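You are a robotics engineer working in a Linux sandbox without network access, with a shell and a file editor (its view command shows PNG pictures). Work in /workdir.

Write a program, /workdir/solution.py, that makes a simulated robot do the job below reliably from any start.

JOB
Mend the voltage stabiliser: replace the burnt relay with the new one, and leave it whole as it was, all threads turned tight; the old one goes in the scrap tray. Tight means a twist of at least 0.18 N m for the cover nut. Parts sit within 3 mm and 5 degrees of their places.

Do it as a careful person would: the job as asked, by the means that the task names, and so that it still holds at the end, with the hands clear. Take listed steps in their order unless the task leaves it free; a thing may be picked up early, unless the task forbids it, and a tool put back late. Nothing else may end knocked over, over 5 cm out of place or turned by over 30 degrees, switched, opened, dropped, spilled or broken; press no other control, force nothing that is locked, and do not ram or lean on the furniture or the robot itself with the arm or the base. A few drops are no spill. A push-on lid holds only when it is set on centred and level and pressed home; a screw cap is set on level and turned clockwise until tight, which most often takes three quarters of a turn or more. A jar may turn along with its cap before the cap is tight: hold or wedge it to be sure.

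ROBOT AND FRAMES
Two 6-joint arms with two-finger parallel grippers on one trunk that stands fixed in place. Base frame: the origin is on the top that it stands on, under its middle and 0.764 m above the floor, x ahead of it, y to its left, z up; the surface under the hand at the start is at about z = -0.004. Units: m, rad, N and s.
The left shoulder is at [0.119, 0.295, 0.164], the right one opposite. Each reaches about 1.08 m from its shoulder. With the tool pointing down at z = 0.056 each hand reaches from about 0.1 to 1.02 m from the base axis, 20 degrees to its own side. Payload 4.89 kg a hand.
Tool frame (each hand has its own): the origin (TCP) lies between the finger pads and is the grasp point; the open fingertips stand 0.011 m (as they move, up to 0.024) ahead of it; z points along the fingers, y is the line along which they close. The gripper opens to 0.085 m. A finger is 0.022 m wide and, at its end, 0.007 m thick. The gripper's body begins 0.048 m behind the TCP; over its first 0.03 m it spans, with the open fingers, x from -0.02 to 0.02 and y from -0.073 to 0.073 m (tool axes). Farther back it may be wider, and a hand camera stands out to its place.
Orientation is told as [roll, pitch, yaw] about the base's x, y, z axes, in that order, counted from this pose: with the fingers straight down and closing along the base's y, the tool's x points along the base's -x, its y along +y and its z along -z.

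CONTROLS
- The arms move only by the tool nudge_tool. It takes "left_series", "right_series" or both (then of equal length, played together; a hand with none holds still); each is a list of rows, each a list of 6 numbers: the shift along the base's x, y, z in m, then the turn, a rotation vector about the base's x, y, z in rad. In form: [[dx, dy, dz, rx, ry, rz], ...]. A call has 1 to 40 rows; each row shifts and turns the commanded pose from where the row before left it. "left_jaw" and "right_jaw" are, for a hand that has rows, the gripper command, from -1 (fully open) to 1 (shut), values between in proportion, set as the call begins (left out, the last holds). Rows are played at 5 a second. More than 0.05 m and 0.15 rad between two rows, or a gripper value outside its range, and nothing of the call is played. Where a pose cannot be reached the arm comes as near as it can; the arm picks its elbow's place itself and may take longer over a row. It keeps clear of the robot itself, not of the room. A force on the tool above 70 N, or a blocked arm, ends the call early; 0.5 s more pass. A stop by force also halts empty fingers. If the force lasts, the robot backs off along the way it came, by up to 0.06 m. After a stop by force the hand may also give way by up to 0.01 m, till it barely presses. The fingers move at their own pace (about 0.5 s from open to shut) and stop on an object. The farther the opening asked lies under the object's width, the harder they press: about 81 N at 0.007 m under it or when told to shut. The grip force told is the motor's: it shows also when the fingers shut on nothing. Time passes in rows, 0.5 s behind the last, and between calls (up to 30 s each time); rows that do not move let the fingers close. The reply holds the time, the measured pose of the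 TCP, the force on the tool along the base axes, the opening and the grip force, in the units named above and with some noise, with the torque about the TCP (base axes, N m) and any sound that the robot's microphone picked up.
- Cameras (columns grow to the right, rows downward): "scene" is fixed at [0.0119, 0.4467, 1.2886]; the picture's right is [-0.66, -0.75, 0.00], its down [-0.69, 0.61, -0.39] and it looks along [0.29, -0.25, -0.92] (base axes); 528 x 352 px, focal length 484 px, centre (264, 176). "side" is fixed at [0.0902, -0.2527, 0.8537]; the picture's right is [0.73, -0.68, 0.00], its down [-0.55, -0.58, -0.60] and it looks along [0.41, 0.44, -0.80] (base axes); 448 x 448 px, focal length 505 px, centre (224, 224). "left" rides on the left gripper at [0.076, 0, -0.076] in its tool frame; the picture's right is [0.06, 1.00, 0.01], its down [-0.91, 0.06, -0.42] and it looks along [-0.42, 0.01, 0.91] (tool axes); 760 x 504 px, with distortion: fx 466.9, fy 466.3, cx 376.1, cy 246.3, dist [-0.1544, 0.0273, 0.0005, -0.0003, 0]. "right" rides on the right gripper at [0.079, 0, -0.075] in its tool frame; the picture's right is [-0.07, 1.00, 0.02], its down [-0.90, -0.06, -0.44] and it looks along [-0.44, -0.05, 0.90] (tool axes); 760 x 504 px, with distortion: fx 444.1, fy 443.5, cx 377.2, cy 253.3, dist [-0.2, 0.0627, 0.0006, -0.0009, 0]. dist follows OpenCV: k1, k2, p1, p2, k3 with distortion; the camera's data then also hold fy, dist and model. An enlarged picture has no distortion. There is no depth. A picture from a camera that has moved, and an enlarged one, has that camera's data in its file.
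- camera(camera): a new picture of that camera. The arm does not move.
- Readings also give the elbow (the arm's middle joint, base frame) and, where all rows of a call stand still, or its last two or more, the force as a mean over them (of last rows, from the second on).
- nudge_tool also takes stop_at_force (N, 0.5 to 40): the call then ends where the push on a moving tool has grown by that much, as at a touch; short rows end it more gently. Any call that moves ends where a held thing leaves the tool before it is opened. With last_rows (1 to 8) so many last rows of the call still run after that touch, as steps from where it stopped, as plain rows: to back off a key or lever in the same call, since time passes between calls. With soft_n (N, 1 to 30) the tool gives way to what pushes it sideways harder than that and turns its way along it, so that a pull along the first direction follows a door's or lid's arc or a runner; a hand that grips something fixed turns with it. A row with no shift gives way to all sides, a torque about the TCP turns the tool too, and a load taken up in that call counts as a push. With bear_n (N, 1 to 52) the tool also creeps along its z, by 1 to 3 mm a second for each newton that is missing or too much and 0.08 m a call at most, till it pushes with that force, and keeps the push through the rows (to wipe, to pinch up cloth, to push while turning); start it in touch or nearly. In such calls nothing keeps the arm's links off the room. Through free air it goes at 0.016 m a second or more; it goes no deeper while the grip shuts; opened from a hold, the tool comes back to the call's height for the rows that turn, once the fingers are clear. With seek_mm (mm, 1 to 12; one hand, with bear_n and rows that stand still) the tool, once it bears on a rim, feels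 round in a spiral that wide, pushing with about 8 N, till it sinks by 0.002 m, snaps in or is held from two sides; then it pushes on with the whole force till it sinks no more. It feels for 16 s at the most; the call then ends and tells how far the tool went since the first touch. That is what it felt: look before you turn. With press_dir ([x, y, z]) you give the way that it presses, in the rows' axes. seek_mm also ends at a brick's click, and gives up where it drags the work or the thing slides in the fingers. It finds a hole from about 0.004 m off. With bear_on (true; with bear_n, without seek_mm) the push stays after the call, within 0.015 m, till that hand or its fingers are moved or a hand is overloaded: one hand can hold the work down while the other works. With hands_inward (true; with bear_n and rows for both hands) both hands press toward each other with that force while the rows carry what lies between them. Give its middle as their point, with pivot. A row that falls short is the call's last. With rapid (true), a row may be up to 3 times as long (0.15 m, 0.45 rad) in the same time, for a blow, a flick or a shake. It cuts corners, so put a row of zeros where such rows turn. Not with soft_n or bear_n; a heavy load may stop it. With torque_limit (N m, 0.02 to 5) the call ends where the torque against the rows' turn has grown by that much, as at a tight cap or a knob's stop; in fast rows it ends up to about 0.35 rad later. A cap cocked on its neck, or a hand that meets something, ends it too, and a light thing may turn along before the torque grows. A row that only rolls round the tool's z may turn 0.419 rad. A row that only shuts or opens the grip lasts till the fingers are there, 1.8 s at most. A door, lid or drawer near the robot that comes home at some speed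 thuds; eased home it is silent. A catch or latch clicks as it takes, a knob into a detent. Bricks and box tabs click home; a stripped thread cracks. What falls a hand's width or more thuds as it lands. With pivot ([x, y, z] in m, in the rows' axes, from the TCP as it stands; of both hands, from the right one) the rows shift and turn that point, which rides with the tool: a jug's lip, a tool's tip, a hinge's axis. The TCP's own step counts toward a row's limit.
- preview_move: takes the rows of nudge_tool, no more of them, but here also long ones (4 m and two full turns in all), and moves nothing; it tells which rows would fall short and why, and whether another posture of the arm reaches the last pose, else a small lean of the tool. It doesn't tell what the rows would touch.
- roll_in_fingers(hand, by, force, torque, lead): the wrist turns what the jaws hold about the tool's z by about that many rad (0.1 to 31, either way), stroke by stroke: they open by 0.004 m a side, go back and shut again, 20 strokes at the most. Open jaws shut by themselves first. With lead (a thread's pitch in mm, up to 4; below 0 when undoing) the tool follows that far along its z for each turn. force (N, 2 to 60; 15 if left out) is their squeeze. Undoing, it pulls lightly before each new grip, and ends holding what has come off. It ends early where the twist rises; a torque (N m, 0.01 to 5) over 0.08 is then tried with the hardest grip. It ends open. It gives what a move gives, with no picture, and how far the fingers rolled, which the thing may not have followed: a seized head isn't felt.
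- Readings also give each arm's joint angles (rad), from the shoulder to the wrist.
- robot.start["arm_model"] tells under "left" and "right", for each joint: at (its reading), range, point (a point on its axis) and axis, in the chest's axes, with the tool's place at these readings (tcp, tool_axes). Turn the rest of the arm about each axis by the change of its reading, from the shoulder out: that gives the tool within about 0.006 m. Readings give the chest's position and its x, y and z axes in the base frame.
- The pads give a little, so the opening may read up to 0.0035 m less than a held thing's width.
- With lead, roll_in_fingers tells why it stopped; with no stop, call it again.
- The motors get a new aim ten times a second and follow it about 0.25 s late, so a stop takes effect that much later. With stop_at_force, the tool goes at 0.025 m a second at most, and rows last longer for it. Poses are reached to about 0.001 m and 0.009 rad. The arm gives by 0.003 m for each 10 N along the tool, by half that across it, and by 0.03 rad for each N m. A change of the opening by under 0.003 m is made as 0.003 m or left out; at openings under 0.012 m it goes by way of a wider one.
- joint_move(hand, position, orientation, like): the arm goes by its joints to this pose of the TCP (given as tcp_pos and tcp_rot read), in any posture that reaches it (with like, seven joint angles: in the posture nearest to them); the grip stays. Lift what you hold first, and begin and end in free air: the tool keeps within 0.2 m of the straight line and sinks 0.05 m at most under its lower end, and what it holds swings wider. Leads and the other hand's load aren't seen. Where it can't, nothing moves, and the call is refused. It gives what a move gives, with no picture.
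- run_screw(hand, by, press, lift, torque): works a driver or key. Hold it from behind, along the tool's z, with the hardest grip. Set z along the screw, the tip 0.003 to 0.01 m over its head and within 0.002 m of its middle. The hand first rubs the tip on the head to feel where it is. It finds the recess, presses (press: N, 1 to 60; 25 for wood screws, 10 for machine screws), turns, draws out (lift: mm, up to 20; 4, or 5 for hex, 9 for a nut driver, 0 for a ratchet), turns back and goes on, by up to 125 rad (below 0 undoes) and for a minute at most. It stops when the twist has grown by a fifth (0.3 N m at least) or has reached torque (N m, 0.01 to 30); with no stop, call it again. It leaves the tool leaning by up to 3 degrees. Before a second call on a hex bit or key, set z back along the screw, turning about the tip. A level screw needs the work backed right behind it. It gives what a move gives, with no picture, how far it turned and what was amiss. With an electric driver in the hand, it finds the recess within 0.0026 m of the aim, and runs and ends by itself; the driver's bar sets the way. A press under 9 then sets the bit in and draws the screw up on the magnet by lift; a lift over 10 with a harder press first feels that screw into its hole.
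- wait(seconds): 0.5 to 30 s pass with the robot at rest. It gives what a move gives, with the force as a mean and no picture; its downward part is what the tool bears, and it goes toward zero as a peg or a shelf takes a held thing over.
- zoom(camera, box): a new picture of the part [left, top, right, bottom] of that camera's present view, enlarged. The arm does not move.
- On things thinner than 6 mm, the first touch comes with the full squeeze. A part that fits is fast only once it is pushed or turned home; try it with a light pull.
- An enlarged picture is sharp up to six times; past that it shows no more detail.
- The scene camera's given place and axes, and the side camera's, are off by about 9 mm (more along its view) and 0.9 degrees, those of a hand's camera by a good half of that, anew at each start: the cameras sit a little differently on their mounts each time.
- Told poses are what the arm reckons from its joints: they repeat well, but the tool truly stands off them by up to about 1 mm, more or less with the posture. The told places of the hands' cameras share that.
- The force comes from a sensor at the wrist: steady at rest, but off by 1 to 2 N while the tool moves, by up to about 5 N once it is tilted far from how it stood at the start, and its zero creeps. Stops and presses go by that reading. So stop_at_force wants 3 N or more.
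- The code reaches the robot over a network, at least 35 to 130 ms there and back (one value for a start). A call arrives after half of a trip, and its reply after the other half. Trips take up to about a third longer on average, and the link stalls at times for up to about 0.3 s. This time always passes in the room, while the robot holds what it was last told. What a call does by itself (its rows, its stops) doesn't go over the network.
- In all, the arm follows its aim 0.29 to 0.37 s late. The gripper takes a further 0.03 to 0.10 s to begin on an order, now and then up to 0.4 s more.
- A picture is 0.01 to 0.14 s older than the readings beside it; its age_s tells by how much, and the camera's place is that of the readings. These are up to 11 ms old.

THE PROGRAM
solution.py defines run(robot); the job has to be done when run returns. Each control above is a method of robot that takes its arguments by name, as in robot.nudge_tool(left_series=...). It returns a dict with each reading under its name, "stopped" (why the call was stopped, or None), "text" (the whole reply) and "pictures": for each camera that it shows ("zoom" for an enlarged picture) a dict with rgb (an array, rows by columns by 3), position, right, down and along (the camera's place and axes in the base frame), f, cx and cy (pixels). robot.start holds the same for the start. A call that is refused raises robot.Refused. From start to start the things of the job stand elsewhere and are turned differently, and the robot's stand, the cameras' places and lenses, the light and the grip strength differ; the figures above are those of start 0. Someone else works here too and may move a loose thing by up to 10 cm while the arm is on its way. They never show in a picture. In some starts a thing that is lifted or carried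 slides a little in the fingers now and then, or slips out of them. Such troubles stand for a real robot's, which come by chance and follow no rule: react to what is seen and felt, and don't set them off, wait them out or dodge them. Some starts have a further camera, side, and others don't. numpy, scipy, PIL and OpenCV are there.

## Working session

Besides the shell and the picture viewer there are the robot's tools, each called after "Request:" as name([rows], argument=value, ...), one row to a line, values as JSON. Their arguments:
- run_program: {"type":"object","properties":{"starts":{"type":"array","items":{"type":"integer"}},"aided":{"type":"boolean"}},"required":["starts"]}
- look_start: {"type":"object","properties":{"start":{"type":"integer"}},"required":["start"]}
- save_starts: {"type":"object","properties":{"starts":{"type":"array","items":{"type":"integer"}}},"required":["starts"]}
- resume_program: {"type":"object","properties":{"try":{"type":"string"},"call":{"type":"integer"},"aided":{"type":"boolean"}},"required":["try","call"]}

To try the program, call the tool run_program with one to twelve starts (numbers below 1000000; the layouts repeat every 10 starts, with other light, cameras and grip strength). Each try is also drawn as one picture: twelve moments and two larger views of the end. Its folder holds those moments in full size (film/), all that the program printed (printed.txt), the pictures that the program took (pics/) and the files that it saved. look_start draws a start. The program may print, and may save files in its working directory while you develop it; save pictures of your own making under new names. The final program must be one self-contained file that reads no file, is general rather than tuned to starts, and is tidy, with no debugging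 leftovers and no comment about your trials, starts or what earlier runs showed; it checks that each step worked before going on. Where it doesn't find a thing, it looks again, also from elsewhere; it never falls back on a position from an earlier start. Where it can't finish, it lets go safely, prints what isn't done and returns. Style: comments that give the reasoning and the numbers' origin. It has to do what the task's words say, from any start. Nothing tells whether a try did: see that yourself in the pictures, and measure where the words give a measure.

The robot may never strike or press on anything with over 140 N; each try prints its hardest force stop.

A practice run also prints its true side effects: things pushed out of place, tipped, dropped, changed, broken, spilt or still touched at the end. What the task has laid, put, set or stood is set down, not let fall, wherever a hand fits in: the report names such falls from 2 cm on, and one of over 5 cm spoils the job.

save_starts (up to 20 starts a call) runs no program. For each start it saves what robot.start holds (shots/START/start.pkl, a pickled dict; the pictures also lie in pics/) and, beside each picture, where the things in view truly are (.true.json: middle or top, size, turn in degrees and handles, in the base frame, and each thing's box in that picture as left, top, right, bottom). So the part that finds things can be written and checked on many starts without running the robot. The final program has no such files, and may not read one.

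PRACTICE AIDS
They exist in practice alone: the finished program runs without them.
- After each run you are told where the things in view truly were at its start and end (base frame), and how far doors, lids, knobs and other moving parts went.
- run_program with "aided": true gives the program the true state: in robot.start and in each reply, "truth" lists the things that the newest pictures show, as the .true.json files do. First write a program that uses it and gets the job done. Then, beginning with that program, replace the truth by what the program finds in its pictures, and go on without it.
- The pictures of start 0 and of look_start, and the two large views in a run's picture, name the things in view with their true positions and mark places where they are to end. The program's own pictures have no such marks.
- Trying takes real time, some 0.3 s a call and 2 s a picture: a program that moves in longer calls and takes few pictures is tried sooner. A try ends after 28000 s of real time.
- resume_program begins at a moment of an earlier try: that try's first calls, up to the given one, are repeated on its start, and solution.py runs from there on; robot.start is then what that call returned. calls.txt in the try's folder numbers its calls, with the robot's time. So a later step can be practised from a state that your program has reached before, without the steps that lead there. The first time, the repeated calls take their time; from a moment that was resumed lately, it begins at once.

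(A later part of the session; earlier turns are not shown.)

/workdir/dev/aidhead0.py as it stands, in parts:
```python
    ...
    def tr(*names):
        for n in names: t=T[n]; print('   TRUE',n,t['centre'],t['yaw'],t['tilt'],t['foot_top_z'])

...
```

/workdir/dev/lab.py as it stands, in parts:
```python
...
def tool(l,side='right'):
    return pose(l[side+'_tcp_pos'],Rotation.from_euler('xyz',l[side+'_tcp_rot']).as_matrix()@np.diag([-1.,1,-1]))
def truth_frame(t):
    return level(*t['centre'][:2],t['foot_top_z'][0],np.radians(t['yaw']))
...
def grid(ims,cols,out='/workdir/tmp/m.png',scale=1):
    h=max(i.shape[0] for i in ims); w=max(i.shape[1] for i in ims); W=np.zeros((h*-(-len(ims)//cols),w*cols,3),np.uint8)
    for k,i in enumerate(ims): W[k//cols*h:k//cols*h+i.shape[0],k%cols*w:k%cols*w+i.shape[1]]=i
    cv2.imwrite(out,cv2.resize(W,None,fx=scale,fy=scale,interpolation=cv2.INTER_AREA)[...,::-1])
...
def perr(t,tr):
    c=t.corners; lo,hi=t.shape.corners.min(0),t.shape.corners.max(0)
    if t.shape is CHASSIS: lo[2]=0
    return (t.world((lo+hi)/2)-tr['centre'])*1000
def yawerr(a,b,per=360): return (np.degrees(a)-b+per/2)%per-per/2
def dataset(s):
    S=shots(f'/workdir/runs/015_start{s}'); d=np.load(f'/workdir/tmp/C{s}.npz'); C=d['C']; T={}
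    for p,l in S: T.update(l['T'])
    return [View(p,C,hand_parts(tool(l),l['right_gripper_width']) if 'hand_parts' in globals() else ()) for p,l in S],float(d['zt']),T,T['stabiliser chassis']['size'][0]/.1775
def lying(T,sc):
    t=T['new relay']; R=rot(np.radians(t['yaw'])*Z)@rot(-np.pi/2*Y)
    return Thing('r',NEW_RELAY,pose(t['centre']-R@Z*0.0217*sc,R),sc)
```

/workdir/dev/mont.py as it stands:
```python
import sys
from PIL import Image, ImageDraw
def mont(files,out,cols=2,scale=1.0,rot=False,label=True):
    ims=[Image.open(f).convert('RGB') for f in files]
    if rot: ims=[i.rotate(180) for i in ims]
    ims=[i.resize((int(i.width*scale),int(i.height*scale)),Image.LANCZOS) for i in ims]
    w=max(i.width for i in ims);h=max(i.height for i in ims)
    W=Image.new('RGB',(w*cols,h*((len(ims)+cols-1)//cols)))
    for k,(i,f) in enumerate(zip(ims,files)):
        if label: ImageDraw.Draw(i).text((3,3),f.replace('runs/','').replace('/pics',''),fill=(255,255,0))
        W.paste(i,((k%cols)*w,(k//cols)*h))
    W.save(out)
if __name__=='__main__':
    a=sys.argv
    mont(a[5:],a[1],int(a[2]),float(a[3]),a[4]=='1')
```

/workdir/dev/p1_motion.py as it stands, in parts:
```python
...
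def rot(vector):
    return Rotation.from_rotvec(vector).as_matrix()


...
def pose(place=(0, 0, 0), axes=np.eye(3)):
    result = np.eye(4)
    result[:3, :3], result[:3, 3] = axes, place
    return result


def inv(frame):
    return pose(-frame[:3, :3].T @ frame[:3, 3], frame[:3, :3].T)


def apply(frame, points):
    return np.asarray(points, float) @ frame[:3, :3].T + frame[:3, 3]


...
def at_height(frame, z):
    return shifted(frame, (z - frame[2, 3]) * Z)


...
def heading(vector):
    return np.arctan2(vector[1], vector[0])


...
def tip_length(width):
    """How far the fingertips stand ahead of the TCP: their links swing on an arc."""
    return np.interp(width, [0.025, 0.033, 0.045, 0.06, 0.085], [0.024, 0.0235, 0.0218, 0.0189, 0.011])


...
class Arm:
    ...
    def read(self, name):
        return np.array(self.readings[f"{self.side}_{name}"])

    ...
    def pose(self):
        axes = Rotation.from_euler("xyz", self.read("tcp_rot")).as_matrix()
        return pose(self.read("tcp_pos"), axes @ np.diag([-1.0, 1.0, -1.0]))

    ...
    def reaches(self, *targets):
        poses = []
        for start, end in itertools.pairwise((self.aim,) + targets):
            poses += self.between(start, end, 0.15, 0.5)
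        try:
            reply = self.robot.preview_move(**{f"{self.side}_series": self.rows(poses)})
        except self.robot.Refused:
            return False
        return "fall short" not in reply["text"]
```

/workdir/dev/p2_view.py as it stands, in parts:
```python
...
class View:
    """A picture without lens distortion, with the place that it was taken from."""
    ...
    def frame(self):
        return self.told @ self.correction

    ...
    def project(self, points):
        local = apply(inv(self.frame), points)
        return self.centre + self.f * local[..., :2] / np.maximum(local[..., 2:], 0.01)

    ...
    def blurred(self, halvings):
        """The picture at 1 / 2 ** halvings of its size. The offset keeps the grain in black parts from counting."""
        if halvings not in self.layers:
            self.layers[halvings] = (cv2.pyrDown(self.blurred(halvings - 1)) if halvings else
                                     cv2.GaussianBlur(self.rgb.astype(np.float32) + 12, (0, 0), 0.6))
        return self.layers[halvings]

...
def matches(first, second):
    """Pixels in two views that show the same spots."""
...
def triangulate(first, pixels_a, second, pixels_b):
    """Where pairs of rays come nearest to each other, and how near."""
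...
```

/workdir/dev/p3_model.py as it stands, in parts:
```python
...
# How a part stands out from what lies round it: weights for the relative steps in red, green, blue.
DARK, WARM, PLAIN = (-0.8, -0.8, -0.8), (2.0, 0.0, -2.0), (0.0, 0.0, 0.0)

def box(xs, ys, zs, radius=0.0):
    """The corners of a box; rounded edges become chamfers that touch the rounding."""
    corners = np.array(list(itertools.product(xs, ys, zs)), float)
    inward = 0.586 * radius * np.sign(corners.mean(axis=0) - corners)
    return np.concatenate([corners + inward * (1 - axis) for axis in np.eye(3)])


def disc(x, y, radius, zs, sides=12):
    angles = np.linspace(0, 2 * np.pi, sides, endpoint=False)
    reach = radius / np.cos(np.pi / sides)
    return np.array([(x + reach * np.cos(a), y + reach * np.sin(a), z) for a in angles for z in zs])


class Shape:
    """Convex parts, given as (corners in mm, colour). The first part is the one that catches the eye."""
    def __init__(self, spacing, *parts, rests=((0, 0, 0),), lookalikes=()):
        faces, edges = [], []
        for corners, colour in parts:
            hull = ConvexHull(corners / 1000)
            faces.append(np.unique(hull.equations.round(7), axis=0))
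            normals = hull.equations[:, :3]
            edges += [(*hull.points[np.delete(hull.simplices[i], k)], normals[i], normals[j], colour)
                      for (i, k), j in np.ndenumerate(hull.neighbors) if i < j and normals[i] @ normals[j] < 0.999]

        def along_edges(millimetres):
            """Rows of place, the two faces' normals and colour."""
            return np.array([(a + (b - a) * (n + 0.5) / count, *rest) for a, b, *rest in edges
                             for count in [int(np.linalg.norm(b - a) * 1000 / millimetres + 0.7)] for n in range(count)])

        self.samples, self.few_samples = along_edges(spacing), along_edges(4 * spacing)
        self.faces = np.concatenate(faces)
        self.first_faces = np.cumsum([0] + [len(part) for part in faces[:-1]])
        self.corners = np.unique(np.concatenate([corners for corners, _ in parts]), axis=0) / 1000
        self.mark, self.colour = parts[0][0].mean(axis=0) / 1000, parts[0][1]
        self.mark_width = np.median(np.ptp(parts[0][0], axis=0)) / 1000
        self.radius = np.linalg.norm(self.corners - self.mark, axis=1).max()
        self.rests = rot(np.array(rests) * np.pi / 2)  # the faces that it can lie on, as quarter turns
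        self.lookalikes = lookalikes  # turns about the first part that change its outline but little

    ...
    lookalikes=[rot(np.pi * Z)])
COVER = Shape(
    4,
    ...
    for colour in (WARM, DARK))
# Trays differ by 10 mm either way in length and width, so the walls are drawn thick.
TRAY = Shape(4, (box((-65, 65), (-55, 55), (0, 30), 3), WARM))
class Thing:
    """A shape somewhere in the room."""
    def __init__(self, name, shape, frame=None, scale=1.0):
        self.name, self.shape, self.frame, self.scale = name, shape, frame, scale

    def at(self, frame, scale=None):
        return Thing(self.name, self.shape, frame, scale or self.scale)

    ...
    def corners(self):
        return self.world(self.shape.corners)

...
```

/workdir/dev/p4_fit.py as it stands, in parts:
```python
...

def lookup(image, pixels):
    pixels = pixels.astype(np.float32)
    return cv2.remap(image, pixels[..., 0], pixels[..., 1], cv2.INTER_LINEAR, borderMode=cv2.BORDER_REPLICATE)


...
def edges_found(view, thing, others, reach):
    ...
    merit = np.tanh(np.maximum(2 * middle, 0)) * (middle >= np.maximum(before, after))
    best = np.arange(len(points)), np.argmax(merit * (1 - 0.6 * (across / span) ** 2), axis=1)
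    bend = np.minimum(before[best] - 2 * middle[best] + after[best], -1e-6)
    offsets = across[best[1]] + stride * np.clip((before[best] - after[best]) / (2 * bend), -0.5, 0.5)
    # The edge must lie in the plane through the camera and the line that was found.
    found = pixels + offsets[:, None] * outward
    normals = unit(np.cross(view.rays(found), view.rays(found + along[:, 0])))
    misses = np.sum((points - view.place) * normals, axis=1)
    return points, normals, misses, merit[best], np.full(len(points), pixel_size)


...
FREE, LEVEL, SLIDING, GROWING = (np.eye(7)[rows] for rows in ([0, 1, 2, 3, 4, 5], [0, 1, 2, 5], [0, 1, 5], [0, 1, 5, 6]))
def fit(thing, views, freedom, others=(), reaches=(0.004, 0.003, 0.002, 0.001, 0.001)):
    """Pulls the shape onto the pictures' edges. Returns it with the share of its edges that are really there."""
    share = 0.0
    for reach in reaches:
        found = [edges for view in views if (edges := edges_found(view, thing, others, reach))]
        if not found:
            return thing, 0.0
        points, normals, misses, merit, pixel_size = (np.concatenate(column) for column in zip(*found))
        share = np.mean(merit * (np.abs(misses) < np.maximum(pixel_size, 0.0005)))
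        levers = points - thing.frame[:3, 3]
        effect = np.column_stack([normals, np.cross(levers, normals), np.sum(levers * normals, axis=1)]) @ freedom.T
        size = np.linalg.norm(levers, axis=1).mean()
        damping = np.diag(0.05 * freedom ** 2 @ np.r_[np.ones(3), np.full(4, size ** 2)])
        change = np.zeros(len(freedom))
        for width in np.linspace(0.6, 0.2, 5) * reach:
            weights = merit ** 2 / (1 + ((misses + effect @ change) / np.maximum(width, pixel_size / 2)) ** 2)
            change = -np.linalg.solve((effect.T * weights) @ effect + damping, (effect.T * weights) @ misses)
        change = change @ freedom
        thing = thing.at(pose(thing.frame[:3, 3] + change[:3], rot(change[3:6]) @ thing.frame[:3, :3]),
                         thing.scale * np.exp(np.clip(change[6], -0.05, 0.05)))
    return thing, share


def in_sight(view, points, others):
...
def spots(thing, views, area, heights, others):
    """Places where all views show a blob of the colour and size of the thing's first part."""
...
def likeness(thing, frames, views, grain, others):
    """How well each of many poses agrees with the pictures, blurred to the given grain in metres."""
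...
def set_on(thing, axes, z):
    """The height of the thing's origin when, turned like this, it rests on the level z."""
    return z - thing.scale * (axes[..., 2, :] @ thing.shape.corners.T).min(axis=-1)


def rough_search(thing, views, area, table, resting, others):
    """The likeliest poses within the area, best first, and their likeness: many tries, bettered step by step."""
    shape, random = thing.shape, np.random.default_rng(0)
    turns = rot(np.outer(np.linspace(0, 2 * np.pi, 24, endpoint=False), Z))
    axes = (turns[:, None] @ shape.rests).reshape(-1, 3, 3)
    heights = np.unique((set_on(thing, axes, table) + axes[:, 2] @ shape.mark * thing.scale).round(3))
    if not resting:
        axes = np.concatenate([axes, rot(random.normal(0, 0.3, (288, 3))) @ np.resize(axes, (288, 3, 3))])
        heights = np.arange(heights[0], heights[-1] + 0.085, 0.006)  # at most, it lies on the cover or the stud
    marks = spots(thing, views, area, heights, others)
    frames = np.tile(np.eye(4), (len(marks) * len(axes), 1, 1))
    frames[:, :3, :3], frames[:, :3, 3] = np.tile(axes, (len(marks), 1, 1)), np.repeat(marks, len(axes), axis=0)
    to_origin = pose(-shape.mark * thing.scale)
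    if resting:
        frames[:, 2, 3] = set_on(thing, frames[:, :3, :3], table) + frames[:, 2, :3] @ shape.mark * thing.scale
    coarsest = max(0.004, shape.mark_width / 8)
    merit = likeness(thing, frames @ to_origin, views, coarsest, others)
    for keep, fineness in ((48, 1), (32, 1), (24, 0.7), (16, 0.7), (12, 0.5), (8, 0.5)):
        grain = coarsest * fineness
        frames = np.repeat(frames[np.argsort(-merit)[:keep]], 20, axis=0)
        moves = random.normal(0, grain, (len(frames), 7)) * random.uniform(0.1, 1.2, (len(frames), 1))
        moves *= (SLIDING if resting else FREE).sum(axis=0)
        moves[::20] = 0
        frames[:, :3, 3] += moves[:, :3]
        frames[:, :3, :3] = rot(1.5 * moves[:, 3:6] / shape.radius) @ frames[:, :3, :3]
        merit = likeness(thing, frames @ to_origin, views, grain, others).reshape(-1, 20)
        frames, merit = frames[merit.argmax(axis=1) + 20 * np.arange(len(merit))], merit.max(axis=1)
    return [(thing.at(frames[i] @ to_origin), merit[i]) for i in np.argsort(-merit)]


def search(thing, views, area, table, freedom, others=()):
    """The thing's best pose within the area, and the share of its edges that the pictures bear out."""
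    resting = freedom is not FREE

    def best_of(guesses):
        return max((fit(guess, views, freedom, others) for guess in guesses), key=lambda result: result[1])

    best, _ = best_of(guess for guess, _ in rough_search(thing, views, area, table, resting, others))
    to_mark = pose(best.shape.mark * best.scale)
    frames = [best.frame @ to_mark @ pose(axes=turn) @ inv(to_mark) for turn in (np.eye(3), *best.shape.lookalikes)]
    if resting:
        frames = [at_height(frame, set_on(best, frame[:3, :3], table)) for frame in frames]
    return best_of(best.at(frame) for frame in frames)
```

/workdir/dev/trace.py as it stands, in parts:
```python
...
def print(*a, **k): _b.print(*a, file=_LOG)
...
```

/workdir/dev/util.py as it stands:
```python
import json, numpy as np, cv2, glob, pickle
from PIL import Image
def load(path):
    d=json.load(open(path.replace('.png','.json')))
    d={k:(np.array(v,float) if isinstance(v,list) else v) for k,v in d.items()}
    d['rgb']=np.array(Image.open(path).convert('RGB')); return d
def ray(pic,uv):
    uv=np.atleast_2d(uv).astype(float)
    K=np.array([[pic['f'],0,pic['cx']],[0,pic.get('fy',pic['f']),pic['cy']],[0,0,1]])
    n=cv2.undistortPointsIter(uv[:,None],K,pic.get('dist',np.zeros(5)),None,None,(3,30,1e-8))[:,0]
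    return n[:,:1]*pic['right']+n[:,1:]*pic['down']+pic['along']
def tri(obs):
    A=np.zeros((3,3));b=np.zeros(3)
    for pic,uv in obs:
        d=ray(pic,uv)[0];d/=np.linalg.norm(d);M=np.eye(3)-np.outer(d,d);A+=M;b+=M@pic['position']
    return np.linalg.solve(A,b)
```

```bash
cd /workdir && python - <<'E'
import re
p='dev/p3_model.py'; s=open(p).read()
s=s.replace('''DARK, WARM, PLAIN = (-0.8, -0.8, -0.8), (2.0, 0.0, -2.0), (0.0, 0.0, 0.0)''','''DARK, WARM, BRASS, PLAIN = (-0.8, -0.8, -0.8), (2.0, 0.0, -2.0), (1.2, 0.6, 0.0), (0.0, 0.0, 0.0)''')
s=s.replace('''            edges += [(*hull.points[np.delete(hull.simplices[i], k)], normals[i], normals[j], colour)
''','''            size = np.ptp(corners, axis=0).max()
            edges += [(size, *hull.points[np.delete(hull.simplices[i], k)], normals[i], normals[j], colour)
''')
s=s.replace('''            """Rows of place, the two faces' normals and colour."""
            return np.array([(a + (b - a) * (n + 0.5) / count, *rest) for a, b, *rest in edges
''','''            """Rows of place, the two faces' normals and colour. Finer parts are left out."""
            return np.array([(a + (b - a) * (n + 0.5) / count, *rest) for size, a, b, *rest in edges if size > millimetres
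''')
s=s.replace('''        self.mark_width = np.median(np.ptp(parts[0][0], axis=0)) / 1000
''','''        sizes = np.ptp(parts[0][0], axis=0) / 1000
        self.mark_length, self.mark_width = sizes[0], np.median(sizes)
''')
a=s.index('COVER = Shape('); b=s.index('# Trays differ')
s=s[:a]+'''COVER_PARTS = (
    (box((-38.1, 38.1), (-12.4, 0.5), (86, 98.1), 2), DARK),  # handle, and its two posts
    (box((-38.1, -27.6), (-12.4, 0.4), (73.7, 86)), DARK),
    (box((27.6, 38.1), (-12.4, 0.4), (73.7, 86)), DARK),
    (box((-85.5, 85.5), (-63.5, 63.5), (0, 73.7)), PLAIN))
COVER = Shape(4, *COVER_PARTS, (disc(0, 40.3, 4.2, (73.7, 73.75)), DARK), lookalikes=[rot(np.pi * Z)])
COVER_WITH_NUT = Shape(4, (disc(0, 40.3, 12.5, (73.7, 90.3), 16), DARK), *COVER_PARTS)
NUT = Shape(2.5, (disc(0, 0, 12.5, (0, 16.4), 24), DARK), (disc(0, 0, 3.1, (16.4, 16.45)), PLAIN),
            (disc(0, 0, 3.1, (-0.05, 0)), PLAIN), rests=[(0, 0, 0), (0, 1, 0)])
NEW_RELAY, OLD_RELAY = (
    Shape(2.5, (box((-13.3, 13.3), (-16.3, 16.3), (11.5, 43.4), 1.5), colour),
          (box((-10.2, 10.2), (-13.2, 13.2), (0, 11.5)), DARK),  # plug, and its contacts
          *[(box(xs, (y - 2.05, y + 2.05), (2.6, 9.8)), BRASS) for xs in ((-10.8, -10.7), (10.7, 10.8)) for y in (-7.7, 0, 7.7)],
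          rests=[(0, 0, 0), (0, 1, 0), (1, 0, 0), (2, 0, 0)], lookalikes=Rotation.create_group("O").as_matrix())
    for colour in (WARM, DARK))
'''+s[b:]
s=s.replace('''        self.name, self.shape, self.frame, self.scale = name, shape, frame, scale
''','''        self.name, self.shape, self.frame, self.scale = name, shape, frame, scale
        self.share = self.evidence = 0.0  # how well pictures bear this pose out; see fit
''')
open(p,'w').write(s)

p='dev/p4_fit.py'; s=open(p).read()
s=s.replace('''    return points, normals, misses, merit[best], np.full(len(points), pixel_size)''','''    return points, normals, misses, merit[best], np.full(len(points), pixel_size), np.where(colours.any(axis=1), 1, 0.4)''')
s=s.replace('''    """Pulls the shape onto the pictures' edges. Returns it with the share of its edges that are really there."""
    share = 0.0
''','''    """Pulls the shape onto the pictures' edges, and notes what share of its edges is really there."""
''')
s=s.replace("return thing, 0.0","return thing.at(thing.frame)")
s=s.replace('''        points, normals, misses, merit, pixel_size = (''','''        points, normals, misses, merit, pixel_size, telling = (''')
s=s.replace('''        share = np.mean(merit * (np.abs(misses) < np.maximum(pixel_size, 0.0005)))
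''','')
s=s.replace('''    return thing, share
''','''    hits = merit ** 2 * (np.abs(misses) < np.maximum(1.5 * pixel_size, 0.0007))
    thing.share, thing.evidence = np.average(hits, weights=telling), telling @ (hits - 0.3)
    return thing
''')
s=s.replace('''    marks = spots(thing, views, area, heights, others)
    frames = np.tile(np.eye(4), (len(marks) * len(axes), 1, 1))
    frames[:, :3, :3], frames[:, :3, 3] = np.tile(axes, (len(marks), 1, 1)), np.repeat(marks, len(axes), axis=0)
''','''    slack = int(shape.mark_length / shape.mark_width / 2)  # a blob may lie anywhere along a long part
    frames = np.array([pose(mark + turned[:, 0] * n * shape.mark_width, turned)
                       for mark in spots(thing, views, area, heights, others)
                       for turned in axes for n in range(-slack, slack + 1)])
''')
s=s.replace('''    """The thing's best pose within the area, and the share of its edges that the pictures bear out."""''','''    """The pose within the area that the pictures bear out best."""''')
s=s.replace("key=lambda result: result[1])","key=lambda result: result.evidence)")
s=s.replace("    best, _ = best_of(guess","    best = best_of(guess")
open(p,'w').write(s)

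p='dev/p1_motion.py'; s=open(p).read()
s=s.replace('''return "fall short" not in reply["text"]''','''return "every row is in reach" in reply["text"]''')
open(p,'w').write(s)
E
cat > dev/p5_room.py <<'E'


# ---------------------------------------------------------- the hand's bulk

def finger_boxes(width):
    """Pad, knuckle and link of each finger, as ranges along the tool's axes."""
    half, tip = width / 2, tip_length(width)
    one_side = [((-0.011, 0.011), (half, half + 0.008), (tip - 0.02, tip)),
                ((-0.011, 0.011), (half, half + 0.014), (tip - 0.04, tip - 0.018)),
                ((-0.02, 0.02), (half, half + 0.031), (tip - 0.058, tip - 0.038)),
                ((-0.02, 0.02), (0, max(0.062, half + 0.031)), (-0.1, -0.04 - half / 5))]
    return [(xs, sorted(side * y for y in ys), zs) for side in (1, -1) for xs, ys, zs in one_side]


def hand_parts(tool, width):
    return [apply(tool, box(*ranges)) for ranges in finger_boxes(width)]
E
cat > tmp/t3.py <<'E'
exec(open('/workdir/dev/lab.py').read())
AREA=((0.12,-0.45),(0.65,0.55))
for s in range(10,20):
    W,zt,T,sc=dataset(s)
    t0=time.time(); c=search(Thing('c',COVER_WITH_NUT),W[:7],AREA,zt+0.0064,GROWING); t1=time.time(); tr=T['stabiliser cover']
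    c2=fit(c,W[15:],GROWING)
    print(s,'cover',perr(c,tr).round(1),'%.1f q%.2f'%(yawerr(heading(c.frame[:,0]),tr['yaw']),c.share),perr(c2,tr).round(1),'s %.3f/%.3f q%.2f %.1fs'%(c2.scale,sc,c2.share,t1-t0),end=' | ')
    t0=time.time(); t,q=rough_search(Thing('t',TRAY),W[:7],AREA,zt,True,[c])[0]; print('tray',perr(t,T['scrap tray']).round(),'q%.2f %.1fs'%(q,time.time()-t0))
    for V,fr in ((W[:7],SLIDING),(W[13:15],SLIDING),(W[13:15],FREE)):
        t0=time.time(); ar=AREA if len(V)==7 else (r.mark[:2]-0.12,r.mark[:2]+0.12); r=search(Thing('r',NEW_RELAY,None,c2.scale),V,ar,zt,fr,[c,t]); print('     relay',perr(r,T['new relay']).round(1),'%.1f z%.2f q%.2f %.1fs'%(yawerr(heading(-r.frame[:,2]),T['new relay']['yaw']),abs(r.frame[2,0]),r.share,time.time()-t0),end='')
    print()
E
python tmp/t3.py
```

```text
Traceback (most recent call last):
  File "/workdir/tmp/t3.py", line 4, in <module>
    W,zt,T,sc=dataset(s)
              ~~~~~~~^^^
  File "<string>", line 63, in dataset
  File "<string>", line 17, in tool
KeyError: 'right_tcp_pos'
```

```bash
cd /workdir && python - <<'E'
import pickle,glob
l=pickle.load(open('runs/015_start10/log.pkl','rb'))
print({k:(v if k!='truth' else len(v)) for k,v in l[3].items()})
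print(open(sorted(glob.glob('runs/015_start10/pics/*right.json'))[3]).read())
s=pickle.load(open('shots/0/start.pkl','rb')); print(list(s), list(s['pictures']), list(s['pictures']['right']))
print(l[3]['truth'][0])
E
```

```text
{'n': 9, 'name': 'camera', 'kw': {'camera': 'right'}, 'stopped': None, 'taken': '', 'truth': 8}
{"position": [0.4216, -0.0634, 0.4583], "right": [-0.9985, -0.0272, 0.0464], "down": [-0.0078, 0.9269, 0.3753], "along": [-0.0532, 0.3744, -0.9257], "f": 455.3, "cx": 370.1, "cy": 245.0, "fy": 455.5, "dist": [-0.197, 0.0582, -0.0013, -0.0011, 0], "model": "radial", "age_s": 0.02}
['stopped', 'text', 'clock', 'left_tcp_pos', 'left_tcp_rot', 'left_force', 'left_wrist_torque', 'left_gripper_width', 'left_finger_force', 'left_joint angles', 'left_elbow', 'right_tcp_pos', 'right_tcp_rot', 'right_force', 'right_wrist_torque', 'right_gripper_width', 'right_finger_force', 'right_joint angles', 'right_elbow', 'chest position', 'chest axes', 'pictures', 'arm_model'] ['scene', 'right', 'left', 'side'] ['position', 'right', 'down', 'along', 'f', 'cx', 'cy', 'fy', 'dist', 'model', 'age_s', 'rgb']
{'name': 'stabiliser chassis', 'centre': [0.413, 0.147, 0.042], 'size': [0.178, 0.133, 0.092], 'yaw': -110.0, 'tilt': 0, 'foot_top_z': [-0.004, 0.088]}
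```

```bash
cd /workdir && python - <<'E'
p='dev/lab.py'; s=open(p).read()
a=s.index("    return [View(p,C,hand_parts"); b=s.index("def lying")
s=s[:a]+'''    M=mount_of(s)
    return [View(p,C,hand_parts(cam_pose(p)@inv(M),0.085)) for p,l in S],float(d['zt']),T,T['stabiliser chassis']['size'][0]/.1775
def cam_pose(p): return pose(p['position'],Rotation.from_matrix(np.column_stack([p['right'],p['down'],p['along']])).as_matrix())
def mount_of(s,side='right'):
    st=pickle.load(open(f'/workdir/shots/{s}/start.pkl','rb')); return inv(tool(st,side))@cam_pose(st['pictures'][side])
'''+s[b:]
open(p,'w').write(s)
E
python tmp/t3.py
```

```text
10 cover [ 1.  -0.1 -0.7] -0.3 q0.81 [ 0.6  0.  -0.8] s 1.001/1.003 q0.82 1.1s | tray [1. 2. 1.] q0.70 0.4s
     relay [ 1.2  0.7 -0. ] 0.6 z1.00 q0.58 1.4s     relay [ 0.7  0.5 -0. ] 0.7 z1.00 q0.64 0.5s     relay [ 0.4  0.1 -0. ] 0.4 z1.00 q0.65 0.6s
11 cover [ 0.1 -1.2 -0.4] -0.4 q0.86 [-0.5 -0.3 -0.5] s 0.993/0.997 q0.80 1.1s | tray [0. 1. 0.] q0.67 0.4s
     relay [ 0.1 -0.6 -0.4] 0.4 z1.00 q0.60 1.3s     relay [-0.  -0.1 -0.4] 0.3 z1.00 q0.61 0.5s     relay [ 0.1  0.1 -0.4] 0.2 z1.00 q0.63 0.5s
12 cover [ 0.1 -0.5 -0.7] -0.3 q0.82 [ 0.9  0.2 -0.7] s 1.039/1.037 q0.79 1.0s | tray [-1.  2. -0.] q0.70 0.5s
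     relay [ 0.2 -1.1 -0.3] 0.7 z1.00 q0.65 1.2s     relay [ 0.4 -0.3 -0.3] -0.1 z1.00 q0.63 0.5s     relay [ 2.4  0.6 -0.2] -1.6 z0.90 q0.45 0.5s
13 cover [-0.4 -0.7 -0.1] 0.3 q0.83 [ 0.1  0.1 -0.2] s 0.980/0.980 q0.79 0.9s | tray [-3.  1. -1.] q0.72 0.5s
     relay [-0.1 -0.  -0.6] 1.0 z1.00 q0.67 1.4s     relay [-0.1  0.6 -0.6] 0.9 z1.00 q0.61 0.5s     relay [ 0.   0.2 -1. ] 0.7 z1.00 q0.59 0.5s
14 cover [ 5.3 -7.4 -2.9] 0.2 q0.48 [ 7.  -7.7 -2.7] s 0.996/1.031 q0.20 1.0s | tray [-4.  2. -1.] q0.59 0.5s
     relay [ 0.3 -0.8 -0.7] 0.3 z1.00 q0.73 1.3s     relay [-0.2 -0.3 -0.7] 1.2 z1.00 q0.51 0.5s     relay [-0.3  0.2  2.2] 0.5 z1.00 q0.60 0.5s
15 cover [-1.2 -1.6 -0.4] -0.2 q0.79 [ 0.8 -0.8 -0.5] s 0.981/0.980 q0.74 1.1s | tray [-4. -1.  1.] q0.64 0.6s
     relay [-0.7 -1.6 -0. ] -0.4 z1.00 q0.70 1.3s     relay [ 0.  -0.4 -0. ] -0.3 z1.00 q0.69 0.5s     relay [ 0.2 -0.5 -0.3] -0.3 z1.00 q0.68 0.6s
16 cover [-1.5 -1.5 -0.7] 0.4 q0.74 [-0.2  0.3 -0.7] s 0.973/0.975 q0.78 1.1s | tray [-1.  1.  0.] q0.75 0.6s
     relay [-0.8 -2.7  0.1] 0.5 z1.00 q0.77 1.2s     relay [-0.6 -0.2  0.1] 1.5 z1.00 q0.67 0.5s     relay [-1.  -0.3  1.4] 1.6 z0.92 q0.42 0.6s
17 cover [ 1.4 -0.7 -0. ] -0.3 q0.86 [ 1.   0.1 -0. ] s 0.969/0.969 q0.78 1.1s | tray [-0.  2.  0.] q0.72 0.4s
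     relay [ 1.3 -0.5 -0.1] 0.6 z1.00 q0.57 1.5s     relay [ 0.9  0.4 -0.1] 0.4 z1.00 q0.66 0.5s     relay [0.6 0.3 0.2] 0.2 z1.00 q0.66 0.6s
18 cover [ 0.1  0.6 -0.7] -0.5 q0.82 [-0.4  1.4 -0.8] s 0.982/0.986 q0.82 1.1s | tray [ 1.  4. -0.] q0.65 0.6s
     relay [ 0.1  1.2 -0.4] 0.6 z1.00 q0.59 1.3s     relay [-0.   1.2 -0.4] -0.0 z1.00 q0.57 0.5s     relay [ 0.5  1.3 -0.3] -0.1 z1.00 q0.56 0.5s
19 cover [ 0.5 -1.3 -1.2] 0.2 q0.87 [ 0.7  0.1 -1.1] s 1.029/1.025 q0.82 0.9s | tray [-0.  0. -0.] q0.67 0.5s
     relay [ 1.2 -0.6 -0.3] 0.2 z1.00 q0.62 1.5s     relay [ 1.   1.  -0.3] -0.1 z1.00 q0.61 0.5s     relay [ 3.5  8.2 -0. ] 165.4 z0.05 q0.59 0.5s
```

```bash
cd /workdir && python - <<'E'
p='dev/p4_fit.py'; s=open(p).read()
a=s.index("def rough_search")
s=s[:a]+'''def shaken(frames, shape, amount, freedom):
    """Poses of the shape's first part, each moved at random by up to about that many metres."""
    moves = RANDOM.normal(0, amount, (len(frames), 7)) * RANDOM.uniform(0.1, 1.2, (len(frames), 1)) * freedom.sum(axis=0)
    frames = frames.copy()
    frames[:, :3, 3] += moves[:, :3]
    frames[:, :3, :3] = rot(1.5 * moves[:, 3:6] / shape.radius) @ frames[:, :3, :3]
    return frames


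def rough_search(thing, views, area, table, freedom, others):
    """The likeliest poses within the area, best first, and their likeness: many tries, bettered step by step."""
    shape, resting = thing.shape, freedom is not FREE
    turns = rot(np.outer(np.linspace(0, 2 * np.pi, 24, endpoint=False), Z))
    axes = (turns[:, None] @ shape.rests).reshape(-1, 3, 3)
    heights = np.unique((set_on(thing, axes, table) + axes[:, 2] @ shape.mark * thing.scale).round(3))
    if not resting:
        axes = np.concatenate([axes, rot(RANDOM.normal(0, 0.3, (288, 3))) @ np.resize(axes, (288, 3, 3))])
        heights = np.arange(heights[0], heights[-1] + 0.085, 0.006)  # at most, it lies on the cover or the stud
    slack = int(shape.mark_length / shape.mark_width / 2)  # a blob may lie anywhere along a long part
    frames = np.array([pose(mark + turned[:, 0] * n * shape.mark_width, turned)
                       for mark in spots(thing, views, area, heights, others)
                       for turned in axes for n in range(-slack, slack + 1)])
    to_origin = pose(-shape.mark * thing.scale)
    if resting:
        frames[:, 2, 3] = set_on(thing, frames[:, :3, :3], table) + frames[:, 2, :3] @ shape.mark * thing.scale
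    coarsest = max(0.004, shape.mark_width / 8)
    merit = np.concatenate([likeness(thing, batch @ to_origin, views, coarsest, others)
                            for batch in np.array_split(frames, 1 + len(frames) // 1000)])
    for keep, fineness in ((64, 1), (48, 1), (32, 1), (24, 0.7), (16, 0.7), (12, 0.5), (12, 0.5)):
        kept = frames[np.argsort(-merit)[:keep]]
        frames = shaken(np.repeat(kept, 20, axis=0), shape, coarsest * fineness, freedom)
        frames[::20] = kept
        merit = likeness(thing, frames @ to_origin, views, coarsest * fineness, others).reshape(-1, 20)
        frames, merit = frames[merit.argmax(axis=1) + 20 * np.arange(len(merit))], merit.max(axis=1)
    return [(thing.at(frames[i] @ to_origin), merit[i]) for i in np.argsort(-merit)]


def best_fit(guesses, views, freedom, others):
    """Fits can catch on wrong edges, so the best one is shaken and turned over until that gains nothing."""
    best = None
    for _ in range(6):
        found = max((fit(guess, views, freedom, others) for guess in guesses), key=lambda thing: thing.evidence)
        if best and found.evidence < best.evidence + 3:
            break
        best, to_mark = found, pose(found.shape.mark * found.scale)
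        frames = list(shaken(np.array([best.frame @ to_mark] * 10), best.shape, 0.004, freedom) @ inv(to_mark))
        for turn in best.shape.lookalikes:
            frame = best.frame @ to_mark @ pose(axes=turn) @ inv(to_mark)
            frames.append(at_height(frame, set_on(best, frame[:3, :3], best.corners[:, 2].min())))
        guesses = [best.at(frame) for frame in frames]
    return best


def search(thing, views, area, table, freedom, others=()):
    """The pose within the area that the pictures bear out best."""
    return best_fit([guess for guess, _ in rough_search(thing, views, area, table, freedom, others)], views, freedom, others)
'''
s=s.replace("def lookup(","RANDOM = np.random.default_rng(0)\n\n\ndef lookup(",1)
open(p,'w').write(s)
E
sed -i 's/zt,True,\[c\]/zt,SLIDING,[c]/' tmp/t3.py; python tmp/t3.py
```

```text
10 cover [ 1.  -0.1 -0.7] -0.3 q0.81 [ 0.6  0.  -0.8] s 1.001/1.003 q0.82 2.0s | tray [2. 2. 1.] q0.69 0.5s
     relay [ 1.2  0.7 -0. ] 0.6 z1.00 q0.58 1.8s     relay [ 0.7  0.5 -0. ] 0.7 z1.00 q0.64 0.7s     relay [ 0.3  0.2 -0. ] 0.4 z1.00 q0.66 0.7s
11 cover [ 0.1 -1.2 -0.4] -0.4 q0.86 [-0.5 -0.3 -0.5] s 0.993/0.997 q0.80 2.0s | tray [0. 1. 0.] q0.67 0.6s
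     relay [ 0.1 -0.6 -0.4] 0.4 z1.00 q0.61 2.9s     relay [-0.  -0.1 -0.4] 0.3 z1.00 q0.61 0.7s     relay [ 0.1  0.1 -0.4] 0.2 z1.00 q0.63 0.7s
12 cover [ 0.1 -0.5 -0.7] -0.3 q0.82 [ 0.9  0.2 -0.7] s 1.039/1.037 q0.79 2.0s | tray [-0.  2. -0.] q0.70 0.8s
     relay [ 0.2 -1.1 -0.3] 0.7 z1.00 q0.66 1.9s     relay [ 0.4 -0.3 -0.3] -0.1 z1.00 q0.63 0.8s     relay [-3.7 -3.2 10.3] -2.7 z0.97 q0.41 0.9s
13 cover [-0.4 -0.7 -0.1] 0.3 q0.83 [ 0.1  0.1 -0.2] s 0.980/0.980 q0.79 1.9s | tray [-3.  2. -1.] q0.72 0.7s
     relay [-0.1 -0.  -0.6] 1.0 z1.00 q0.67 2.1s     relay [-0.1  0.6 -0.6] 0.9 z1.00 q0.61 0.8s     relay [ 0.1  0.2 -1. ] 0.7 z1.00 q0.59 1.3s
14 cover [ 0.1 -1.7 -1. ] 0.1 q0.76 [-0.3 -0.1 -1. ] s 1.030/1.031 q0.72 1.9s | tray [-4.  3. -1.] q0.59 0.7s
     relay [ 0.7 -1.  -0.2] 0.1 z1.00 q0.72 1.9s     relay [-0.1  0.2 -0.2] 0.6 z1.00 q0.61 0.7s     relay [-0.1 -0.   0.2] 0.5 z1.00 q0.61 0.8s
15 cover [-1.2 -1.6 -0.4] -0.2 q0.78 [ 0.8 -0.8 -0.5] s 0.981/0.980 q0.74 2.4s | tray [-4.  0.  1.] q0.64 0.7s
     relay [-0.9 -1.4 -0. ] -0.4 z1.00 q0.71 1.9s     relay [ 0.  -0.4 -0. ] -0.3 z1.00 q0.69 0.7s     relay [ 0.2 -0.5 -0.3] -0.3 z1.00 q0.69 0.8s
16 cover [-1.3 -1.4 -0.7] 0.3 q0.76 [-0.2  0.3 -0.7] s 0.973/0.975 q0.78 1.9s | tray [-2.  1.  0.] q0.75 0.7s
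     relay [-0.8 -2.7  0.1] 0.5 z1.00 q0.77 1.5s     relay [-0.6 -0.2  0.1] 1.5 z1.00 q0.67 0.7s     relay [-0.5 -0.3  0.7] 1.5 z1.00 q0.67 0.8s
17 cover [ 1.4 -0.7 -0. ] -0.3 q0.86 [ 1.   0.1 -0. ] s 0.969/0.969 q0.78 1.9s | tray [-0.  2.  0.] q0.72 0.5s
     relay [ 1.4 -0.4 -0.1] 0.7 z1.00 q0.58 3.1s     relay [ 0.9  0.4 -0.1] 0.4 z1.00 q0.66 0.7s     relay [0.6 0.9 0.6] 0.3 z1.00 q0.67 1.1s
18 cover [ 0.1  0.6 -0.7] -0.5 q0.82 [-0.4  1.4 -0.8] s 0.982/0.986 q0.82 2.0s | tray [ 0.  4. -0.] q0.65 0.7s
     relay [ 0.1  1.2 -0.4] 0.6 z1.00 q0.59 1.8s     relay [-0.   1.2 -0.4] -0.0 z1.00 q0.57 0.8s     relay [ 0.1  0.6 -0.5] -0.2 z1.00 q0.58 1.3s
19 cover [ 0.5 -1.3 -1.2] 0.2 q0.87 [ 0.7  0.1 -1.1] s 1.029/1.025 q0.82 1.8s | tray [ 0.  0. -0.] q0.67 0.7s
     relay [ 1.2 -0.6 -0.3] 0.2 z1.00 q0.62 2.0s     relay [ 1.   1.  -0.3] -0.1 z1.00 q0.61 0.7s     relay [-0.4  2.2  0.4] -0.4 z0.99 q0.67 2.0s
```

```bash
cd /workdir && cat > tmp/t7.py <<'E'
exec(open('/workdir/dev/lab.py').read())
def floor_map(views, places, others):
    shades = []
    for view in views:
        seen = in_sight(view, places, others)
        shade = lookup(view.blurred(1), view.project(places) / 2).mean(axis=-1)
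        shades.append(np.where(seen, shade / np.median(shade[seen]), 0))
    return np.max(shades, axis=0)
ims=[]
for s in range(10,20):
    W,zt,T,sc=dataset(s); V=W[:7]; t0=time.time()
    P=[]
    for a,b in itertools.pairwise(V):
        pa,pb=matches(a,b); p,m=triangulate(a,pa,b,pb); P.append(p[m<0.0015])
    P=np.concatenate(P); P=P[(P[:,2]>zt+0.015)&(P[:,2]<0.33)]
    places=np.stack(np.meshgrid(np.arange(0,0.95,0.004),np.arange(-0.55,0.65,0.004),[zt],indexing='ij'),-1)[:,:,0]
    F=floor_map(V,places,[]); im=cv2.cvtColor(np.clip(F*110,0,255).astype(np.uint8),cv2.COLOR_GRAY2RGB)
    px=lambda p:(int((p[1]+0.55)/0.004),int(p[0]/0.004))
    for p in P: cv2.circle(im,px(p),1,(255,int(np.clip(p[2]*900,0,255)),0),-1)
    t=T['stabiliser leaflet']; Q=apply(truth_frame(t),np.array([[-1,-1,0],[1,-1,0],[1,1,0],[-1,1,0]])*np.array(t['size'])/2); cv2.polylines(im,[np.array([px(q) for q in Q])],True,(0,255,0))
    ims.append(im); print(s,len(P),t['size'],t['yaw'],t['centre'],time.time()-t0)
grid(ims,4,scale=1.25)
E
python tmp/t7.py
```

```text
10 680 [0.42, 0.193, 0.265] -90.0 [0.688, 0.032, 0.128] 1.0552849769592285
11 698 [0.42, 0.193, 0.265] -84.0 [0.661, 0.241, 0.123] 1.0204854011535645
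12 710 [0.42, 0.193, 0.265] -106.0 [0.685, -0.006, 0.129] 1.0782735347747803
13 855 [0.42, 0.193, 0.265] -87.0 [0.651, 0.175, 0.129] 1.1301560401916504
14 990 [0.42, 0.193, 0.265] -64.0 [0.642, 0.111, 0.13] 0.9698574542999268
15 1073 [0.42, 0.193, 0.265] -68.0 [0.521, 0.196, 0.123] 1.082165002822876
16 337 [0.42, 0.193, 0.265] -106.0 [0.531, -0.105, 0.127] 1.0061044692993164
17 1102 [0.42, 0.193, 0.265] -84.0 [0.637, -0.025, 0.133] 1.1278066635131836
18 698 [0.42, 0.193, 0.265] -85.0 [0.698, 0.003, 0.131] 0.9926412105560303
19 598 [0.42, 0.193, 0.265] -88.0 [0.677, 0.198, 0.124] 1.0835590362548828
```

View /workdir/tmp/m.png

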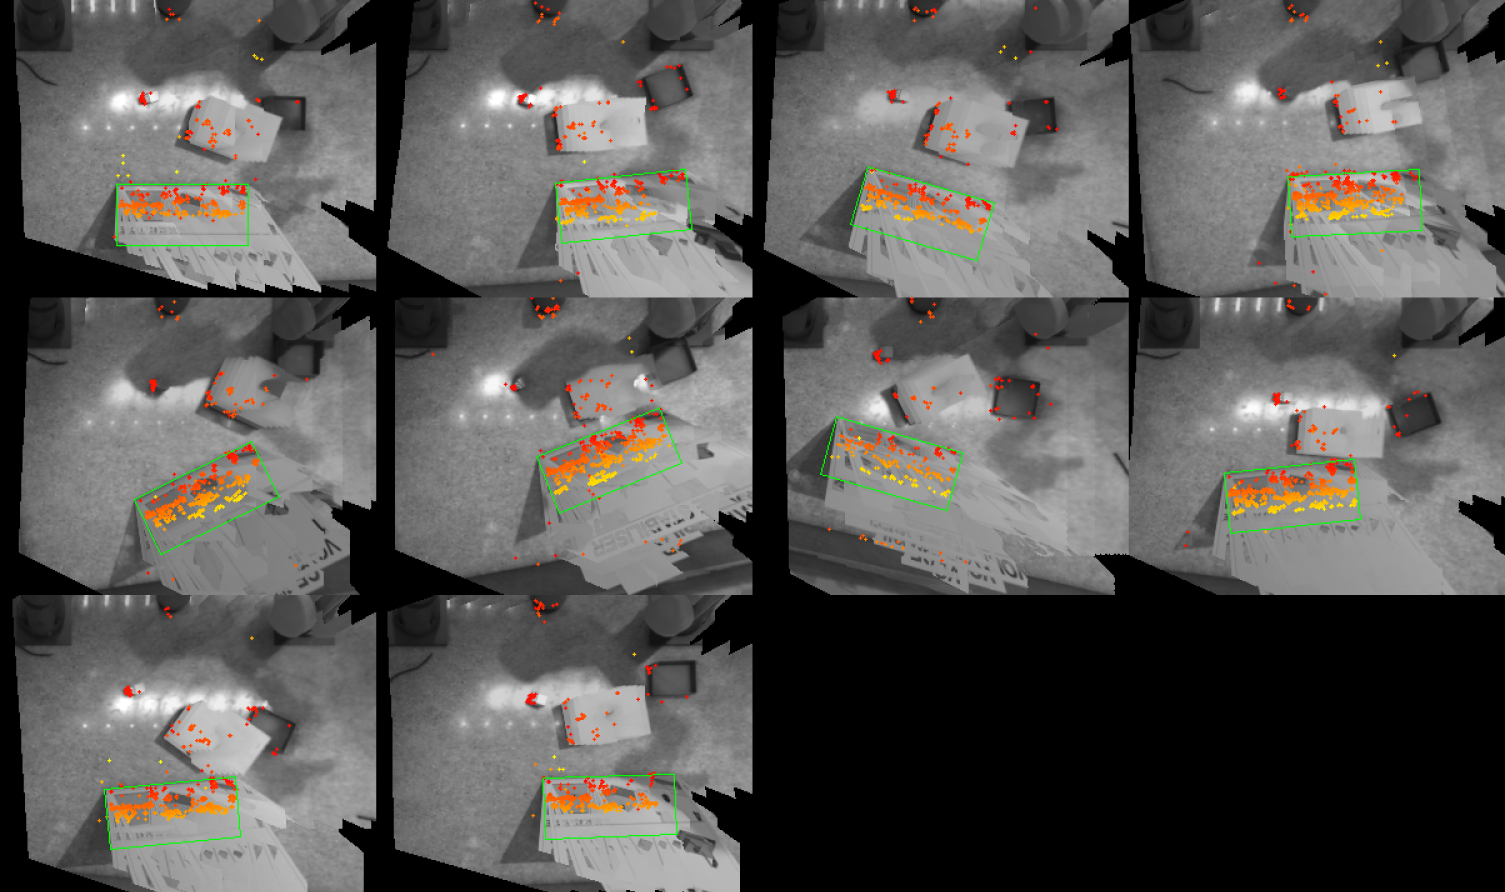

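```bash
cd /workdir && cat dev/exp5.py; grep -n "torque_limit" runs/014_start3/trace.txt | tail -3 | cut -c1-330; tail -12 runs/014_start3/trace.txt | cut -c1-150; python - <<'E'
exec(open('/workdir/dev/lab.py').read())
M=np.array([mount_of(s,side)[:3,3] for s in range(20) for side in('left','right')]); print(M.min(0)*1000,M.max(0)*1000)
M=np.array([mount_of(s,side)[:3,2] for s in range(20) for side in('left','right')]); print(M.min(0),M.max(0))
for side in ('left','right'):
    P=np.array([pickle.load(open(f'shots/{s}/start.pkl','rb'))[side+'_tcp_pos'] for s in range(20)]); print(P.min(0),P.max(0))
E
ls runs/015_start15/film; python dev/mont.py tmp/m.png 2 0.7 0 $(ls runs/015_start15/film/* | tail -2) $(ls runs/015_start16/film/* | tail -2)
```

```text
    def spin(to,w,pre,dz=0,rate=0.41,**kw):
        r0=A.roll(A.aim); n=int(np.ceil(abs(to-r0)/rate)); p=A.aim
        return A.play([A.aim]*pre+[shifted(p,dz*Z*(i+1)/n)@pose(axes=rot(Z*(to-r0)*(i+1)/n)) for i in range(n)],w,**kw)
    A.go(shifted(A.aim,0.003*Z)); spin(-2.9,0.035,1); spin(0.6,0,3); spin(-1.3,0.035,3); A.set_width(0); cam(); tr('cover nut','stabiliser cover')
    gp=hand_pose(at(-0.068,-0.02,0.080),a,np.radians(32)); gp=shifted(gp,-gp[:3,2]*tip_length(0.0)-gp[:3,0]*0.011); t=gp[:3,2]
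    print('RES',L.reaches(shifted(gp,-t*0.1),gp))
    L.go(shifted(gp,-t*0.1+0.03*Z),width=0); L.go(shifted(gp,0.008*Z),step=0.015); L.feel(-0.02*Z,5)
    give=-(0.00015*Z+0.00015*t[2]*t); L.play(L.between(L.aim,shifted(L.aim,28*give),0.002)+[shifted(L.aim,28*give)]*2); print('RES',L.read('force'))
    for rep in range(3):
        out=[]; tq=0
        for k in range(30):
            r=A.play([A.aim@pose(axes=rot(Z*0.05))]); tq=A.read('wrist_torque')[2]; out.append(float(tq))
        print('RES',out); cam(); tr('cover nut','stabiliser cover')
        spin(-1.3,0.035,3); A.set_width(0)
#102 t568 nudge r [0.3897, 0.2086, 0.1016] [0.003, 0.009, 1.004] F [2.5, -0.9, 0.1] T [0.16, 0.1, 0.49] w 0.0245 50.2  
#103 t569 nudge r [0.3899, 0.2085, 0.1016] [0.003, 0.007, 0.951] F [1.5, -1.1, 0.2] T [-0.02, -0.05, 0.52] w 0.0245 49.8  
#104 t570 nudge r [0.39, 0.2085, 0.1016] [0.002, 0.005, 0.897] F [2.7, -2.1, -0.2] T [-0.14, -0.33, 0.4] w 0.0245 49.6  
#105 t570 nudge r [0.3902, 0.2084, 0.1016] [0.0, 0.005, 0.852] F [4.2, -1.3, 0.0] T [0.17, 0.25, 0.35] w 0.0245 49.9  
#106 t571 nudge r [0.3905, 0.2086, 0.1015] [-0.002, 0.004, 0.794] F [3.7, -2.1, 0.4] T [0.15, 0.02, 0.37] w 0.024 50.0  
#107 t572 nudge r [0.3907, 0.2085, 0.1016] [0.0, 0.004, 0.747] F [4.0, -2.3, 0.2] T [0.15, 0.06, 0.37] w 0.024 49.6  
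#108 t573 nudge r [0.3909, 0.2084, 0.1015] [-0.004, 0.007, 0.696] F [5.4, -3.6, 0.2] T [-0.03, -0.12, 0.47] w 0.0235 50.0  
RES [0.39, 0.42, 0.58, 0.58, 0.62, 0.67, 0.56, 0.57, 0.54, 0.46, 0.51, 0.45, 0.38, 0.39, 0.34, 0.44, 0.58, 0.45, 0.47, 0.77, 0.69, 0.56, 0.46, 0.49, 0
   TRUE cover nut [0.387, 0.205, 0.083] 143.0 0 [0.075, 0.091]
   TRUE stabiliser cover [0.348, 0.2, 0.051] -84.0 0 [0.003, 0.099]
#110 t576 nudge r [0.3895, 0.2089, 0.1022] [0.012, 0.0, 2.181] F [0.7, -0.8, -0.3] T [0.11, 0.1, 0.0] w 0.0348 0.0 {'right_jaw': 0.176} 
#111 t577 nudge r [0.3886, 0.2086, 0.1026] [0.014, 0.0, 2.184] F [-1.9, -0.8, 0.1] T [0.04, 0.24, 0.05] w 0.024 50.2 {'right_jaw': 1.0} 
[ 74.2   -6.24 -81.21] [ 85.5   7.1 -74.6]
[-0.5  -0.06  0.86] [-0.35  0.07  0.94]
[0.39 0.27 0.25] [0.59 0.61 0.36]
[ 0.47 -0.28  0.25] [0.65 0.03 0.35]
00_0s.png
01_6s.png
02_11s.png
03_14s.png
04_19s.png
05_25s.png
06_25s.png
07_33s.png
08_39s.png
09_44s.png
10_51s.png
11_51s.png
```

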